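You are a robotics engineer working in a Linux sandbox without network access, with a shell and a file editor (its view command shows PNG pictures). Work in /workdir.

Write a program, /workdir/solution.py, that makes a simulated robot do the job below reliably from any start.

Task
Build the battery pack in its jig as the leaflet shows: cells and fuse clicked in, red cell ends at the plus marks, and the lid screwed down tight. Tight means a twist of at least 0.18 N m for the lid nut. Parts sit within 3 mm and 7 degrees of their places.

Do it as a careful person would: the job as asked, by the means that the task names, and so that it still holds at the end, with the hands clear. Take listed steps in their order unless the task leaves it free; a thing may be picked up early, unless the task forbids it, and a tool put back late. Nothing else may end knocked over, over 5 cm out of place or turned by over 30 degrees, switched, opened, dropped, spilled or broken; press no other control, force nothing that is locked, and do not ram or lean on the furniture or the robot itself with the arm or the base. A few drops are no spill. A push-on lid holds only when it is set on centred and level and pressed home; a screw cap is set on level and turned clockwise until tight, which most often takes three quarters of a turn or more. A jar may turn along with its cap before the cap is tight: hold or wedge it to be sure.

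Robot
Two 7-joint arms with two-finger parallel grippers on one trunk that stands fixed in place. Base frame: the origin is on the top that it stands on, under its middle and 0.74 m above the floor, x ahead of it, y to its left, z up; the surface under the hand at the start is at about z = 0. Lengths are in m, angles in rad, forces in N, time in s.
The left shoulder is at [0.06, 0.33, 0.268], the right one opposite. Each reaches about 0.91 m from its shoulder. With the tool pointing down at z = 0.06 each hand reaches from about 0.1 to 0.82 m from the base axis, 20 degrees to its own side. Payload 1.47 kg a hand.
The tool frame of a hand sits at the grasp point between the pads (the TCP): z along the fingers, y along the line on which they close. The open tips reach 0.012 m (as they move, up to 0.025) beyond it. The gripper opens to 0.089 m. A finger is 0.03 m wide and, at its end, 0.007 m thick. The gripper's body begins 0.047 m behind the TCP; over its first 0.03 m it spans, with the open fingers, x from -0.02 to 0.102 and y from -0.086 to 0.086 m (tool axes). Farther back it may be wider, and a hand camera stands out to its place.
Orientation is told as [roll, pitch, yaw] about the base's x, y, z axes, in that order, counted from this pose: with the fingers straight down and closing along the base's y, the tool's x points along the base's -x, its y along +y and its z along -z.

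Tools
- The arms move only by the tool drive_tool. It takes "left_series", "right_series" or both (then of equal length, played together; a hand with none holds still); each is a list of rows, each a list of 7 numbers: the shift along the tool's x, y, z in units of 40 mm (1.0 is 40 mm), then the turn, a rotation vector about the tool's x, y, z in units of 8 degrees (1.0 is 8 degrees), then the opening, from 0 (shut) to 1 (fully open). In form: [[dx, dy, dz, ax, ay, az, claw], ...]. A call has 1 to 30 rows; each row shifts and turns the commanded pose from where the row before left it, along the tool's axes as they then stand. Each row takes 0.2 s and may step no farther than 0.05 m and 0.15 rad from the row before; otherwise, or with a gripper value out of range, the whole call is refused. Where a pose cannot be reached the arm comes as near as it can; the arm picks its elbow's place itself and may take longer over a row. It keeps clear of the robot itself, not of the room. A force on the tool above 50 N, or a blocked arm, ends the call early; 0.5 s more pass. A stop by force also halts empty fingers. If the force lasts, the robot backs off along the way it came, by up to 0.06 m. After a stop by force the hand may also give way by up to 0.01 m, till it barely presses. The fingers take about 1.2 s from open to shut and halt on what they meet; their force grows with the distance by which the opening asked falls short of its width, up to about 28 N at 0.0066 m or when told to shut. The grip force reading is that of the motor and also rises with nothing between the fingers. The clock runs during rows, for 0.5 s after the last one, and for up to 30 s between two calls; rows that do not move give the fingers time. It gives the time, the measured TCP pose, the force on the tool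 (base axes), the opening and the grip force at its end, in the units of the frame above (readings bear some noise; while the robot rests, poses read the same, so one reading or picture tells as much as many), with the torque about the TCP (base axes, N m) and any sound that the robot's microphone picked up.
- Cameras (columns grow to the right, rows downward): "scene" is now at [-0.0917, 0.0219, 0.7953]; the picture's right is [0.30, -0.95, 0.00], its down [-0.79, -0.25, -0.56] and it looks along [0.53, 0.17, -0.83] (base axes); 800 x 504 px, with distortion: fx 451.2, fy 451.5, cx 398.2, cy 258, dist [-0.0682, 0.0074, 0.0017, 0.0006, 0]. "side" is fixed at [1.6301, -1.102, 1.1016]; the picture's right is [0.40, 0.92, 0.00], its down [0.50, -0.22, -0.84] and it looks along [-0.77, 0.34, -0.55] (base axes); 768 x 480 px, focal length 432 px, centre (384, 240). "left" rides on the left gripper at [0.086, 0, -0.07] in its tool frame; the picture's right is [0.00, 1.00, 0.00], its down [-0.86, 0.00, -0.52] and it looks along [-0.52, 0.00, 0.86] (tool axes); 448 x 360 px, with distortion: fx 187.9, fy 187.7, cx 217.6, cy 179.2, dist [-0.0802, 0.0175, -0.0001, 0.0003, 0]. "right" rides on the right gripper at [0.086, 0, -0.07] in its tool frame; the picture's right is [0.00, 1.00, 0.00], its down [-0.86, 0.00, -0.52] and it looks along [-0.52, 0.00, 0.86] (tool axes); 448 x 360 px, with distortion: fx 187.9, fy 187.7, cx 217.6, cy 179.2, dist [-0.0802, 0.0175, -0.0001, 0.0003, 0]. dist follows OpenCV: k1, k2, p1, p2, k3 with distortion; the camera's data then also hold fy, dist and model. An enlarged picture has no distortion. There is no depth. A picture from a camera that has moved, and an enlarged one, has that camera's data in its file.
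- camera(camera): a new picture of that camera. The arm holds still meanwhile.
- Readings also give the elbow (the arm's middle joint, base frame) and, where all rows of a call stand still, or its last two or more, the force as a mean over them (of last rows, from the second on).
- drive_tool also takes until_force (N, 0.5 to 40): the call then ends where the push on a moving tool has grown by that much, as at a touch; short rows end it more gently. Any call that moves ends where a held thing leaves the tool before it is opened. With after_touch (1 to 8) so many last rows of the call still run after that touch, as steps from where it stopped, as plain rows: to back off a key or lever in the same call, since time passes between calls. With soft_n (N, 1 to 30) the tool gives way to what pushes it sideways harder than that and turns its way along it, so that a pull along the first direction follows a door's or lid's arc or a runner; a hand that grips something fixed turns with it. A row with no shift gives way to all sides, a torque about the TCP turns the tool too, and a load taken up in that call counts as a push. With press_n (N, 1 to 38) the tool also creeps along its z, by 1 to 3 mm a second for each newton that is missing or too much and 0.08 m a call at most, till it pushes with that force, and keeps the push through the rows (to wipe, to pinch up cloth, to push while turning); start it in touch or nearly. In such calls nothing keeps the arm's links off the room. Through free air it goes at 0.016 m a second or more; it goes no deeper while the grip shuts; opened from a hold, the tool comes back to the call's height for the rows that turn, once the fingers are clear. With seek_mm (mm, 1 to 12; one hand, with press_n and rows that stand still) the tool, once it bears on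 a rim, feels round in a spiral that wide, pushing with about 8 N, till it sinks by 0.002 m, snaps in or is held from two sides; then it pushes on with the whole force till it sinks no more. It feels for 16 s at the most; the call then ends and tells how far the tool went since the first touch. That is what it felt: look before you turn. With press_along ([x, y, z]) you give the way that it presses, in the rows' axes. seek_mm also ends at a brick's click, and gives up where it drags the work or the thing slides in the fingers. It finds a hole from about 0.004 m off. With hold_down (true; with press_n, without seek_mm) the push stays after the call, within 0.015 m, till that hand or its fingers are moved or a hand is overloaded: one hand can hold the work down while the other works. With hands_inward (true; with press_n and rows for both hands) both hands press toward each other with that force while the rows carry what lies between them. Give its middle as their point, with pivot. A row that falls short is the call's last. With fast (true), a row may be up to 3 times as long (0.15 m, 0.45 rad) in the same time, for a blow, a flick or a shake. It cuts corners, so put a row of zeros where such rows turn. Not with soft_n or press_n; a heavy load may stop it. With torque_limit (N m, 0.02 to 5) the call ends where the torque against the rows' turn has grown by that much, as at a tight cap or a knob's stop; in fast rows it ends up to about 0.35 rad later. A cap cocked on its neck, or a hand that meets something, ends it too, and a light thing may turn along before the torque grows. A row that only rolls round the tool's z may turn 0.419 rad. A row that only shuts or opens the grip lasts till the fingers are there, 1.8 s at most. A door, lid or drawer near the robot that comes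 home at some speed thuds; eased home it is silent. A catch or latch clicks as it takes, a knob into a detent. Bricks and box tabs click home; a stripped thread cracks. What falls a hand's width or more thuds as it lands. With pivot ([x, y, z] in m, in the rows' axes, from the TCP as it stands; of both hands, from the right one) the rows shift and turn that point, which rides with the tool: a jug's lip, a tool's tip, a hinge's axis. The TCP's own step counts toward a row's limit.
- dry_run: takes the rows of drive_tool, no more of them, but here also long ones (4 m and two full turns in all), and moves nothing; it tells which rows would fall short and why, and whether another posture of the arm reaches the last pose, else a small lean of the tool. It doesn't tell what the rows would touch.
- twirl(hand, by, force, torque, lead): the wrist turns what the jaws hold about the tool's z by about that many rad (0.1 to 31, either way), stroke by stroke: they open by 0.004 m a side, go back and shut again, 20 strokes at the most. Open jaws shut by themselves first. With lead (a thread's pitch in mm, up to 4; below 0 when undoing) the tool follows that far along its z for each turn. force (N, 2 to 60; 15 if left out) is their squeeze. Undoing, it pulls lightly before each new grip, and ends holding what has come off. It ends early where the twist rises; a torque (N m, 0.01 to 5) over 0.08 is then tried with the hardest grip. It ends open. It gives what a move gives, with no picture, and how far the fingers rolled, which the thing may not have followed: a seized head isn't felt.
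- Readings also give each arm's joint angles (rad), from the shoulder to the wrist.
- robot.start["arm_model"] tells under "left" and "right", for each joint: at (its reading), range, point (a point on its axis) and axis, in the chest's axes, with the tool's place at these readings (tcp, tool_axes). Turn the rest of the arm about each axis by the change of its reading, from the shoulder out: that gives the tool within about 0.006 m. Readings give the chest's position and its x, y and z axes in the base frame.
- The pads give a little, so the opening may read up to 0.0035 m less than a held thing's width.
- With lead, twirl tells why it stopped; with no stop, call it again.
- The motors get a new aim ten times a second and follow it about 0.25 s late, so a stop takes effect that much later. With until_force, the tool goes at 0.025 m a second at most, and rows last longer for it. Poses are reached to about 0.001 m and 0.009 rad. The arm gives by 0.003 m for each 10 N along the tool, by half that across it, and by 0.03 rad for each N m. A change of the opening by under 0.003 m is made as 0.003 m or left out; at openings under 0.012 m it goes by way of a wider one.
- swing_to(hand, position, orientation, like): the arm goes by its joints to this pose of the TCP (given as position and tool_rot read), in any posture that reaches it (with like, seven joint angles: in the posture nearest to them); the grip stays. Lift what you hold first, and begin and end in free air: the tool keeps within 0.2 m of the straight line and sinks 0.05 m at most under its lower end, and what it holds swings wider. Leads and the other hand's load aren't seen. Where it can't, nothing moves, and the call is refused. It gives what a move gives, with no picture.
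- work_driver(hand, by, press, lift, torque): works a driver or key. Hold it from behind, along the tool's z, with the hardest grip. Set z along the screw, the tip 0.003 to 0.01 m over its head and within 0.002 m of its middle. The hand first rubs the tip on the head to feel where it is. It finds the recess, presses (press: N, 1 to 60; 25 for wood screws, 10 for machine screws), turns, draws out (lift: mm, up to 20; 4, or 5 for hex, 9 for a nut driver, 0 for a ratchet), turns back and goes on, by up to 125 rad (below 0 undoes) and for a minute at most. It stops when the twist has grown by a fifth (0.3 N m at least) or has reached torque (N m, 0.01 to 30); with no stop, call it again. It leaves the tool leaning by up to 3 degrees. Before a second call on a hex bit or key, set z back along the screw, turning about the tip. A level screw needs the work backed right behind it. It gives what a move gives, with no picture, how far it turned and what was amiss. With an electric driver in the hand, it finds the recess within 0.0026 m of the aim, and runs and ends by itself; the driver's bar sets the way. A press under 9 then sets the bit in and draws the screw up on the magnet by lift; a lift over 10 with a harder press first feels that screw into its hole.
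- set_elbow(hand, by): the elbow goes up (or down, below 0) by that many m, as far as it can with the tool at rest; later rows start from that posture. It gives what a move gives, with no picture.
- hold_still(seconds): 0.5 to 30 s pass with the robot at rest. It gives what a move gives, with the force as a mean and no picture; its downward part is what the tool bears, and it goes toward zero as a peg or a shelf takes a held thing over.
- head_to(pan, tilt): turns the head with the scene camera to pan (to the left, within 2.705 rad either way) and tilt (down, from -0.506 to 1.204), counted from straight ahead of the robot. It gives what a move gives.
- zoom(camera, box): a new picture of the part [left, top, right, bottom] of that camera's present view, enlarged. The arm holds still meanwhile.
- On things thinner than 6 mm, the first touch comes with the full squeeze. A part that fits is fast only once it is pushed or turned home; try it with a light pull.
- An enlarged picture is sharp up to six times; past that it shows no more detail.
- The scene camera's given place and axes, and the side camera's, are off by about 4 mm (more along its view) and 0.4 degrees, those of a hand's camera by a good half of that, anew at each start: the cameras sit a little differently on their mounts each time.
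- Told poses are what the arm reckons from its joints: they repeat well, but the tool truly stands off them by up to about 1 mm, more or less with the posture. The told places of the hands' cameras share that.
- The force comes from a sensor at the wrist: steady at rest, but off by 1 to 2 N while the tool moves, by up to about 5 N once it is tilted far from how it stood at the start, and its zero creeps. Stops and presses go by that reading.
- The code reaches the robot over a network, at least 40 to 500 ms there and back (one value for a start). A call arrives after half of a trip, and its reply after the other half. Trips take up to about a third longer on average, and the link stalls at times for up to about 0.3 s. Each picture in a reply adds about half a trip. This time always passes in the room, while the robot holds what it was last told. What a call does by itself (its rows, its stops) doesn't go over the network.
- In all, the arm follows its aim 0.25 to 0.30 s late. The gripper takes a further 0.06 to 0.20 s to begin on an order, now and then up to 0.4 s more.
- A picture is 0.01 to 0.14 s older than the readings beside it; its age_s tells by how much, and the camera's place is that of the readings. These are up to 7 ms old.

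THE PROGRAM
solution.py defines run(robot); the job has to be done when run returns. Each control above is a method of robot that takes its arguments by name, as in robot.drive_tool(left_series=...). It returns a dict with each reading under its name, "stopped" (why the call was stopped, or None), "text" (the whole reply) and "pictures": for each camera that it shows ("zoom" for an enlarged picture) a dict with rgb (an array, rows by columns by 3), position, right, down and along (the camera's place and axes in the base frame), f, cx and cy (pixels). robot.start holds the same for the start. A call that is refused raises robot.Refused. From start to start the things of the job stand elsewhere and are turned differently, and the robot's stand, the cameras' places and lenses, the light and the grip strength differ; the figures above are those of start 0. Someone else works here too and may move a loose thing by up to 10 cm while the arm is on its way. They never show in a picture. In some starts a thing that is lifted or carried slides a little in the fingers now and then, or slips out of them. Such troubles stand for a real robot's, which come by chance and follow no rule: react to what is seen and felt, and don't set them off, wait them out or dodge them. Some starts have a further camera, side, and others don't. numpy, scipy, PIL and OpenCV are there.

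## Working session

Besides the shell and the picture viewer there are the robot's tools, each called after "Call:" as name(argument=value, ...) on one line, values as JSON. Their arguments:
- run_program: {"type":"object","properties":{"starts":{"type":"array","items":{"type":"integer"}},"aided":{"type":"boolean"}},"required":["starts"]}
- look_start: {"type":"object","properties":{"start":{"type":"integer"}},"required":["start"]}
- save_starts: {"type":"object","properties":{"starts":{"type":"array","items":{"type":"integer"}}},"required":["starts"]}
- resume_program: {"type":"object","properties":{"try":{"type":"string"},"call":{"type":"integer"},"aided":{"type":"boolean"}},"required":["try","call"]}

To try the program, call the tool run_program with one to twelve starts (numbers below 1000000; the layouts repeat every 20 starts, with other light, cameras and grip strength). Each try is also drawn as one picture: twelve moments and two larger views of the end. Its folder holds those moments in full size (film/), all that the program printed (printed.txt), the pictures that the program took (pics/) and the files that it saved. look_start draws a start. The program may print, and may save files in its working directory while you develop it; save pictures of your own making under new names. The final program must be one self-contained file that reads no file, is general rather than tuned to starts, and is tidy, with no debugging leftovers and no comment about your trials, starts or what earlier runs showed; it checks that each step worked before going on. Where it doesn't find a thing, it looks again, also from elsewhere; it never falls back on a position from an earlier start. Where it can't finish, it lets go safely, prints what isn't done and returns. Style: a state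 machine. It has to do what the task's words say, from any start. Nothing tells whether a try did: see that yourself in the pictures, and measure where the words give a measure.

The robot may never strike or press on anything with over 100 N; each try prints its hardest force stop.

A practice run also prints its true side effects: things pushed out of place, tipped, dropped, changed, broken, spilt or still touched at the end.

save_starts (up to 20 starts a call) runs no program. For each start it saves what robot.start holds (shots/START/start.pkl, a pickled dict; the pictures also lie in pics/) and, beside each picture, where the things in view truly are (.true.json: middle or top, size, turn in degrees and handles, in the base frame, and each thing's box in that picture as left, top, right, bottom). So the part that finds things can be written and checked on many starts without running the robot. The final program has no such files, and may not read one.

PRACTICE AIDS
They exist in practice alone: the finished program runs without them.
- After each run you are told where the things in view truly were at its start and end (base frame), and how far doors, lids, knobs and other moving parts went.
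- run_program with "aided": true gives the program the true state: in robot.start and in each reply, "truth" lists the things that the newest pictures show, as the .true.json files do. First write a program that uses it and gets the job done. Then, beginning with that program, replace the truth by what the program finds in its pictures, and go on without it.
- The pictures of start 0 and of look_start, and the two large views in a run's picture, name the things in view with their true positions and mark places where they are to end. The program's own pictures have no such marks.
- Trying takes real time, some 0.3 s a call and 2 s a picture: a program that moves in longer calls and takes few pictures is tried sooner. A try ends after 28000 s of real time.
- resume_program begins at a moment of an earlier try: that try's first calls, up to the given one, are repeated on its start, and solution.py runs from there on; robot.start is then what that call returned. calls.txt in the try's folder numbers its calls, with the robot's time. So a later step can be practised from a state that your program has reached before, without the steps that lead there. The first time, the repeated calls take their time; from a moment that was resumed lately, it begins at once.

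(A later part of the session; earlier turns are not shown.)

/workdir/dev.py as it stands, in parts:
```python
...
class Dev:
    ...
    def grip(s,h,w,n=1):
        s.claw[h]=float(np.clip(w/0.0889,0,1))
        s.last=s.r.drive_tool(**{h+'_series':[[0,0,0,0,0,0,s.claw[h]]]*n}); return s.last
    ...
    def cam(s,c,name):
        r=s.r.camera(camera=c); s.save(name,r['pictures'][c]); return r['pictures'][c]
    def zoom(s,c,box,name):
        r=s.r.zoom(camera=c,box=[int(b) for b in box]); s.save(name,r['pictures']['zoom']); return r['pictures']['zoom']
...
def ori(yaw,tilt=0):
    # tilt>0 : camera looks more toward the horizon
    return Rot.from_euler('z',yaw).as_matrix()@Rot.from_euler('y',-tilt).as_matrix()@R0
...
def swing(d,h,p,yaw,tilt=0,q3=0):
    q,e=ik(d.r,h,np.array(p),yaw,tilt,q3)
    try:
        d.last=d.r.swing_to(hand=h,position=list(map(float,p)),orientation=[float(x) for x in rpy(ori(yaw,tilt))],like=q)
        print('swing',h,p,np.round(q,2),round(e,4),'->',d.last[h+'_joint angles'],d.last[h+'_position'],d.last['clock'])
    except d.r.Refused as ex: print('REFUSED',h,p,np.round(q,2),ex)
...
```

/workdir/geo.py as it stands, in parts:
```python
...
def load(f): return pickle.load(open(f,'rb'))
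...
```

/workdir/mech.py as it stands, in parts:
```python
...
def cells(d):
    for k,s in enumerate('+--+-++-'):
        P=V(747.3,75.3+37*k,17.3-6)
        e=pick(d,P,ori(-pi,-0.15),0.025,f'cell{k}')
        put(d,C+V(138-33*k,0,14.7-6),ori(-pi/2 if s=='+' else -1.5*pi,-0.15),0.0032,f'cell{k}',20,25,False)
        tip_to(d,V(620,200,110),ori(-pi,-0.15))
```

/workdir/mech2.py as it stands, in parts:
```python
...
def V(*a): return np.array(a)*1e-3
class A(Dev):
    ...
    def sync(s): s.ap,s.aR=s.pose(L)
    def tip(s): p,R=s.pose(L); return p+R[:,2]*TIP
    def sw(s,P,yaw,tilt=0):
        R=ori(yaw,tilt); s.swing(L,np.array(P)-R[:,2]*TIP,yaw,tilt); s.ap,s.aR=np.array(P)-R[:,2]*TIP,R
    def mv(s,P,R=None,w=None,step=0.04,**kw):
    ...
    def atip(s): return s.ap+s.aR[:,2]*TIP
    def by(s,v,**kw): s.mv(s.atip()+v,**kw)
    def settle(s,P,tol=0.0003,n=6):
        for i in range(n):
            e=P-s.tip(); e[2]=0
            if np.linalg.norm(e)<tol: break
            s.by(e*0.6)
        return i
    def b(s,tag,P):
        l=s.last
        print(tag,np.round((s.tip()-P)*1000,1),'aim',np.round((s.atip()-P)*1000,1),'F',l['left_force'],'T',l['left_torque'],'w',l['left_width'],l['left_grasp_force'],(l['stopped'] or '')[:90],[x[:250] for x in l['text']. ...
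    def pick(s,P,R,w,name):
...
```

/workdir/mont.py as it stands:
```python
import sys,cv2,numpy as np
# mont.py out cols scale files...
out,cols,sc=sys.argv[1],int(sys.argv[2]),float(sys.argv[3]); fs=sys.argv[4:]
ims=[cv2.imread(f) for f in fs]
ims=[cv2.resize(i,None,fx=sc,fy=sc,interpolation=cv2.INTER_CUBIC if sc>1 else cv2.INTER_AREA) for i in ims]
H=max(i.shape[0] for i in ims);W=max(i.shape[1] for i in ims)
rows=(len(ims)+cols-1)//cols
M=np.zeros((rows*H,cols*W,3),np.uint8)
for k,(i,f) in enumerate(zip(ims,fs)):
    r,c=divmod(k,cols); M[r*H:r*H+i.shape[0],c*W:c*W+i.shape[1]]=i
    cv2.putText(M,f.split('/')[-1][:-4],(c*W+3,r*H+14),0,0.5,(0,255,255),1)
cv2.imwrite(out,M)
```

View /workdir/tmp/m.png

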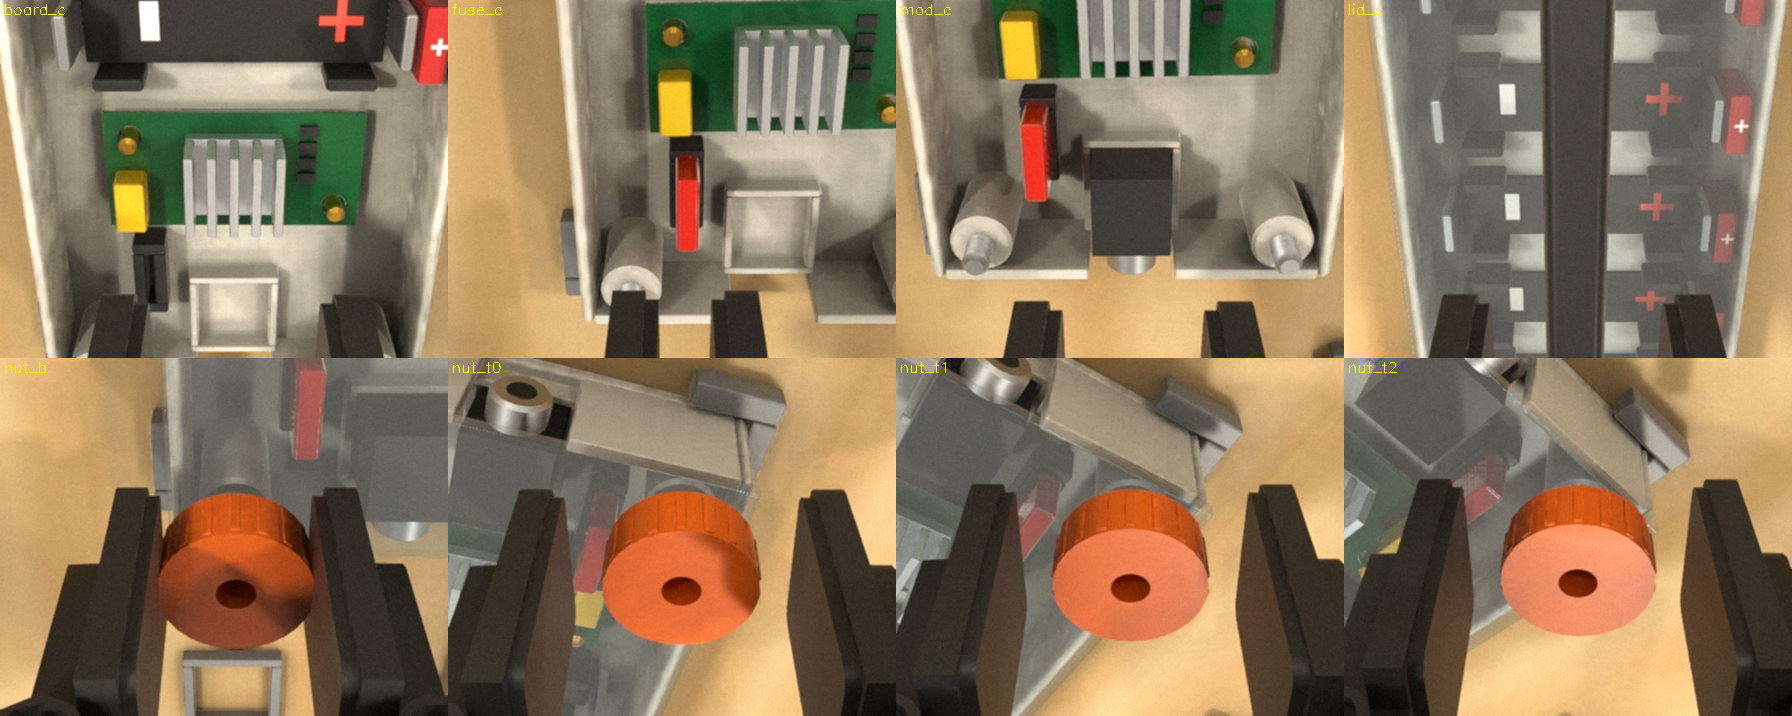

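```bash
cd /workdir && cat > solution.py <<'EOF'
import sys
sys.path.insert(0,'/workdir')
from mech2 import *
def run(robot):
    d=A(robot); P=C+V(-176,34,29.5+6)
    for i in range(3):
        d.last=robot.twirl(hand=L,by=12.0,force=20,torque=0.25,lead=1.0); d.b('twirl',P); print(d.last['left_tool_rot'],d.last['clock'],d.last['left_joint angles'])
        print(d.last['text'][-400:])
        if 'rolled: 12' not in d.last['text'] or d.last['stopped']: break
    d.sync()
    d.grip(L,0); d.b('shut',P)
    d.last=robot.hold_still(seconds=0.5); d.b('still',P)
    for i in range(14):
        d.mv(d.atip(),d.aR@Rot.from_rotvec([0,0,0.03]).as_matrix())
        print(i,d.last['left_tool_rot'][2],d.last['left_torque'],d.last['left_grasp_force'],'heard' in d.last['text'] and d.last['text'][-60:])
    for i in range(8):
        d.mv(d.atip(),d.aR@Rot.from_rotvec([0,0,0.1]).as_matrix())
        print(i,d.last['left_tool_rot'][2],d.last['left_torque'],d.last['left_grasp_force'],'heard' in d.last['text'] and d.last['text'][-60:])
    d.grip(L,0.04)
    d.sync(); d.by(V(0,0,60),w=0.04)
EOF
```

```text
(no output)
```

Call:
resume_program(try="014_start0", call=150)

```text
start 0: the program ran to its end; ended at 336 s after 27 calls; force stops 0; side effects: none; picture: runs/015_start0/film.png
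truly, at the start (base frame, m): protection board middle [0.232, 0.105, 0.023], turned 180.0 degrees; output module middle [0.213, 0.185, 0.019], turned -180.0 degrees; battery case lid middle [0.487, 0.3, 0.031], turned -180.0 degrees; pack cell middle [0.747, 0.334, 0.017], turned -90.0 degrees; pack cell middle [0.747, 0.297, 0.017], turned 90.0 degrees; pack cell middle [0.747, 0.26, 0.017], turned 90.0 degrees; pack cell middle [0.747, 0.223, 0.017], turned -90.0 degrees; pack cell middle [0.747, 0.186, 0.017], turned 90.0 degrees; pack cell middle [0.747, 0.149, 0.017], turned -90.0 degrees; pack cell middle [0.747, 0.112, 0.017], turned -90.0 degrees; pack cell middle [0.747, 0.075, 0.017], turned 90.0 degrees; pack fuse middle [0.167, 0.105, 0.02], turned -180.0 degrees; lid nut middle [0.242, 0.33, 0.016], turned -180.0 degrees; lid nut middle [0.18, 0.33, 0.016], turned -180.0 degrees; lid nut middle [0.242, 0.265, 0.016], turned -180.0 degrees; lid nut middle [0.18, 0.265, 0.016], turned -180.0 degrees
truly, at the end (base frame, m): protection board middle [0.349, 0.15, 0.024], turned 180.0 degrees; output module middle [0.303, 0.15, 0.023], turned 180.0 degrees; battery case lid middle [0.477, 0.15, 0.05], turned 180.0 degrees; pack cell middle [0.747, 0.334, 0.017], turned -90.0 degrees; pack cell middle [0.747, 0.297, 0.017], turned 90.0 degrees; pack cell middle [0.747, 0.26, 0.017], turned 90.0 degrees; pack cell middle [0.747, 0.223, 0.017], turned -90.0 degrees; pack cell middle [0.747, 0.186, 0.017], turned 90.0 degrees; pack cell middle [0.747, 0.149, 0.017], turned -90.0 degrees; pack cell middle [0.747, 0.112, 0.017], turned -90.0 degrees; pack cell middle [0.747, 0.075, 0.017], turned 90.0 degrees; pack fuse middle [0.32, 0.171, 0.024], turned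 180.0 degrees; lid nut middle [0.242, 0.33, 0.016], turned 180.0 degrees; lid nut middle [0.18, 0.33, 0.016], turned 180.0 degrees; lid nut middle [0.301, 0.184, 0.045], turned 145.0 degrees; lid nut middle [0.18, 0.265, 0.016], turned 180.0 degrees
twirl [-0.8 -0.  -2.4] aim [ 0.4 -0.1 -1.1] F [0.2, -0.7, -0.1] T [0.1, 0.03, -0.02] w 0.0392 0.0 the twist at the wrist rose to the torque asked for ['fingers rolled: 7.749', 'strokes: 5']
[-0.011, -0.011, 0.194] 307.2 [1.016, -0.372, -0.555, 2.904, -0.36, 0.571, -2.152]
e: [0.02, 0.03, -0.02]
right_width: 0.0889
right_grasp_force: 0.0
right_joint angles: [0.07, -0.408, 0.014, 1.887, 0.005, 1.663, 0.08]
right_elbow: [-0.0081, -0.334, 0.558]
chest position: [0.0, -0.0001, 0.2681]
chest axes: [[1.0, 0.0, 0.0], [0.0, 1.0, 0.0], [0.0, 0.0, 1.0]]
head pan, tilt: [0.309, 0.977]
fingers rolled: 7.749
strokes: 5
stopped: the twist at the wrist rose to the torque asked for
shut [-0.8 -0.  -2.4] aim [-0.8 -0.  -2.4] F [-0.9, -0.3, 1.2] T [-0.06, -0.12, -0.08] w 0.024 27.7  
still [-0.8 -0.  -2.4] aim [-0.8 -0.  -2.4] F [-0.7, -0.7, 1.3] T [0.09, 0.03, -0.05] w 0.024 28.7  
0 0.176 [0.04, -0.03, 0.27] 28.1 False
1 0.142 [0.15, -0.03, 0.32] 27.5 False
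2 0.115 [0.12, 0.06, 0.36] 27.3 False
3 0.085 [0.06, 0.02, 0.25] 27.8 False
4 0.06 [0.1, 0.02, 0.42] 28.0 False
5 0.024 [0.12, 0.08, 0.28] 28.0 False
6 -0.004 [0.12, -0.05, 0.43] 27.8 False
7 -0.031 [0.1, 0.08, 0.38] 28.4 False
8 -0.061 [0.04, 0.02, 0.5] 28.0 False
9 -0.092 [0.25, -0.07, 0.48] 28.0 False
10 -0.12 [0.01, 0.18, 0.52] 27.8 False
11 -0.15 [-0.01, 0.15, 0.51] 27.5 False
12 -0.183 [0.15, 0.0, 0.55] 27.8 False
13 -0.208 [0.01, 0.12, 0.39] 27.9 False
0 -0.312 [0.09, 0.01, 0.43] 27.9 False
1 -0.414 [0.08, 0.08, 0.38] 28.1 False
2 -0.518 [0.11, 0.02, 0.34] 28.2 False
3 -0.618 [0.1, 0.0, 0.24] 27.7 False
4 -0.722 [0.02, 0.05, 0.17] 28.0 False
5 -0.827 [0.15, -0.02, 0.05] 27.6 False
6 -0.927 [0.06, 0.02, -0.01] 28.1 False
7 -1.011 [0.13, -0.06, 0.41] 27.5 False
```

```bash
cd /workdir && python3 mont.py tmp/m.png 5 0.8 $(for i in $(seq 0 19); do ls shots/$i/pics/*left.png; done) && python3 -c "
from geo import *
a=load('runs/006_start0/out/v00_f.pkl');b=load('runs/006_start0/out/v00_1.pkl')
for p in(a,b): print({k:v for k,v in p.items() if k not in('rgb','state')})
"
```

```text
{'position': array([0.361 , 0.1809, 0.1707]), 'right': array([ 1.    ,  0.0049, -0.0017]), 'down': array([ 0.0052, -0.9221,  0.3869]), 'along': array([ 3.000e-04, -3.869e-01, -9.221e-01]), 'f': 187.9, 'cx': 217.6, 'cy': 179.2, 'fy': 187.7, 'dist': array([-0.0802,  0.0175, -0.0001,  0.0003,  0.    ]), 'model': 'radial', 'age_s': 0.021}
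{'position': array([0.361 , 0.1809, 0.1707]), 'right': array([ 1.    ,  0.0049, -0.0018]), 'down': array([ 0.0052, -0.9221,  0.387 ]), 'along': array([ 3.000e-04, -3.870e-01, -9.221e-01]), 'f': 489.0, 'cx': 21.9, 'cy': 284.8, 'age_s': 0.044}
```

View /workdir/tmp/m.png

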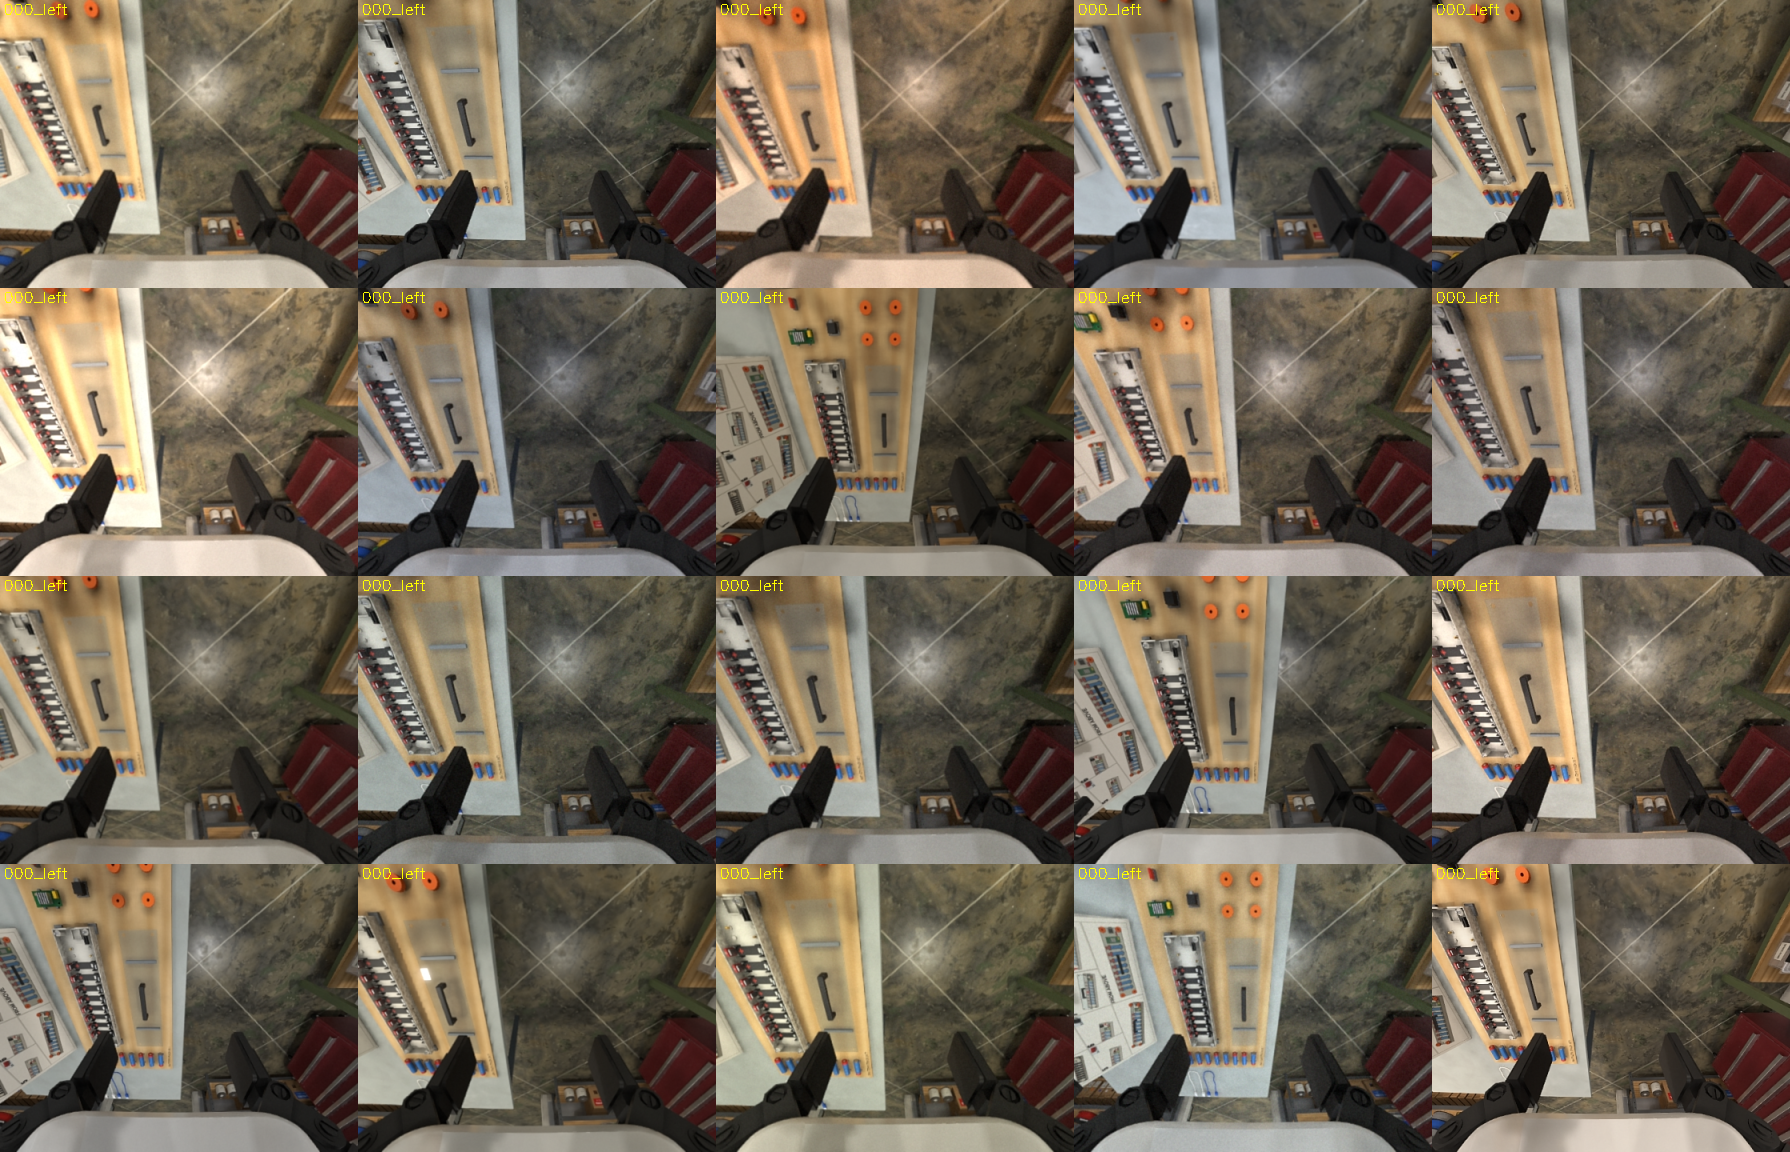

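```bash
cd /workdir && cat > collect.py <<'EOF'
from mech2 import *
def said(d): return ' '.join(x for x in d.last['text'].split('\n') if x.startswith(('heard','stopped')))
class B(A):
    def mv(s,*a,**k):
        super().mv(*a,**k); t=said(s)
        if t and 'snap' not in t and 'push on' not in t: print('  !!',s.last['clock'],np.round(s.tip()*1000),s.last['left_width'],t[:200])
    def zm(s,name,z=2.5,v=165):
        hw=224/z; hh=180/z; return s.zoom(L,[218-hw,v-hh,218+hw,v+hh],name)
    def take(s,P,R,w,name,up):
        s.mv(P+V(0,0,70),R,w); s.mv(P+V(0,0,up+22)); s.zm(name+'_0hov')
        s.mv(P+V(0,0,up+3)); s.settle(P); s.mv(P,step=0.004)
        s.grip(L,0); e=s.tip()-P; w0=s.last['left_width']
        s.by(V(0,0,15),step=0.004); s.by(V(0,0,55),step=0.02); s.zm(name+'_1held',2.5,190)
        print(name,'e',np.round(e*1000,1),'w',w0,s.last['left_width'],end=' | ')
        return e
    def insert(s,P,R,name,above,free,fmax,dw,offs,snap):
        s.mv(P+V(0,0,65),R); s.mv(P+V(0,0,above+4)); s.mv(P+V(0,0,above)); s.settle(P)
        s.zm(name+'_2wide',1.3,140); s.zm(name+'_3near',2.5,190); print('w',s.last['left_width'],end=' ')
        for o in offs:
            Q=P+o; s.mv(Q+V(0,0,above)); s.settle(Q)
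            s.by(V(0,0,free)-[0,0,s.tip()[2]-P[2]],step=0.001,until_force=2.5)
            if not s.last['stopped']: break
            print('blocked@%.1f'%((s.tip()-P)[2]*1000),s.last['left_force'],end=' '); s.zm(name+'_blk%d'%s.n,2.5,190); s.n+=1; s.by(V(0,0,5))
        log=[]
        for i in range(16):
            s.by(V(0,0,-2),step=0.001); log.append('%.1f:%.0f'%((s.tip()-P)[2]*1000,s.last['left_force'][2]))
            if 'heard' in s.last['text']: log.append(said(s)); break
            if s.last['left_force'][2]>fmax: break
        print(' '.join(log),np.round((s.tip()-P)*1000,1))
        s.by(V(0,0,max(0,s.last['left_force'][2]-2)*0.3))
        if dw:
            s.grip(L,s.last['left_width']+dw); s.by(V(0,0,20),step=0.005); s.by(V(0,0,20),step=0.02); s.zm(name+'_4done',2,150); s.by(V(0,0,25))
def collect(robot):
    d=B(robot)
    d.swing('right',[0.40,-0.30,0.42],pi)
    def look(c,yaw,tilt,sw=False):
        R=ori(yaw,tilt); P=np.array(c)-R@[0.086,0,-0.07]+R[:,2]*TIP
        d.sw(P,yaw,tilt) if sw else d.mv(P,R)
    for i,x in enumerate((0.66,0.47,0.28)):
        look([x,0.21,0.32],-pi/2,-0.3,i==0); d.cam(L,f's{i}_f'); d.zm(f's{i}_z',1.7,110)
    for i,(c,yaw,tilt) in enumerate([([0.44,0.19,0.17],-pi/2,-0.1),([0.56,0.19,0.17],-pi/2,-0.1),([0.58,0.15,0.17],-pi,-0.1),([0.5,0.11,0.17],-1.5*pi,-0.1),([0.45,0.15,0.17],-pi,-0.1)]):
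        look(c,yaw,tilt); d.zm(f'k{i}',1.6,135)
    d.mv(V(480,290,110),ori(-pi)); d.cam(L,'fing_f'); d.zoom(L,[90,170,190,250],'fing_l'); d.zoom(L,[250,170,350,250],'fing_r')
    Y=[V(0,y,0) for y in(0,-1,1,-2,2)]
    for k,sg in enumerate('+--+-++-'):
        e=d.take(V(747.3,75.3+37*k,17.3-6),ori(-pi,-0.15),0.025,f'cell{k}',15)
        e=V(0,1,0)*e[0]*1000*(1 if sg=='+' else -1)
        d.insert(C+V(138-33*k,0,14.7-6)+e,ori(-pi/2 if sg=='+' else -1.5*pi,-0.15),f'cell{k}',22,10,30,0.0032,Y,1)
        d.mv(V(620,200,110),ori(-pi,-0.15))
    R=ori(-pi); XY=[V(*v,0) for v in((0,0),(0,-.8),(0,.8),(.8,0),(-.8,0))]
    d.mv(V(300,150,110),R); d.sw([0.25,0.15,0.10],-pi)
    e=d.take(V(232.2,105.3,8.3+22.2-7),R,0.030,'board',7)
    d.insert(C+V(-128,-0.3,23.4-7)+e*[1,0,1],R,'board',13,3,5,0.004,XY,0)
    e=d.take(V(167.3+4.5,105.3,8.3+21.4-7),R,0.014,'fuse',7)
    d.insert(C+V(-157+4.5,21.8-0.5,25.5-7)+e*[1,0,1],R,'fuse',14,8.7,32,0.004,XY,1)
    e=d.take(V(217.1+9,185.2,8.3+21.2-6),R,0.026,'mod',6)
    d.insert(C+V(-171+9,-0.3,25.7-6)+e*[1,0,1],R,'mod',11,3.5,5,0.0035,XY,0)
    d.mv(V(400,250,120))
    e=d.take(V(487.3,300.3,46-12),R,0.030,'lid',12)
    d.insert(C+V(0,0,56.5-12)+e*[1,0,1],R,'lid',16,3,5,0.012,XY,0)
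    for k,(n,t,st) in enumerate([((242.3,265.3),0,(-176,34)),((242.3,330.3),0,(176,-34)),((180.3,265.3),0.2,(176,34)),((180.3,330.3),0.2,(-176,-34))]):
        d.mv(V(330,250,120),ori(-pi,t)); d.sw([0.30,0.27,0.11],-pi,t)
        e=d.take(V(*n,8.3+15-9),ori(-pi,t),0.040,f'nut{k}',9)
        d.by(V(0,0,20)); P=C+V(*st,29.5+6)+e*[1,0,1]
        d.insert(P,ori(-pi,t),f'nut{k}',13,6,3,0,XY,0)
        if t:
            d.grip(L,0.04); d.by(V(0,0,25)); d.zm(f'nut{k}_set'); d.mv(d.atip(),R); d.mv(C+V(*st,29.5+10),step=0.005)
        t0=d.last['clock']
        for i in range(2):
            d.last=robot.twirl(hand=L,by=31.0,force=20,torque=0.3,lead=1.0)
            print('   twirl',round(d.last['clock']-t0),np.round((d.tip()-P)*1000,1),d.last['left_tool_rot'],d.last['text'].split('rolled')[-1].replace('\n',' ')[:120])
            if d.last['stopped']: break
        d.sync(); d.by(V(0,0,35),w=0.04); d.zm(f'nut{k}_4done',2,150); d.by(V(0,0,45)); d.sw(d.tip(),-pi)
    look([0.47,0.21,0.32],-pi/2,-0.3,True); d.cam(L,'end_f')
EOF
cat > solution.py <<'EOF'
import sys
sys.path.insert(0,'/workdir')
from collect import *
def run(robot): collect(robot)
EOF
sed -i "s/^        print('swing',h,p.*$/        pass/" dev.py
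```

```text
(no output)
```

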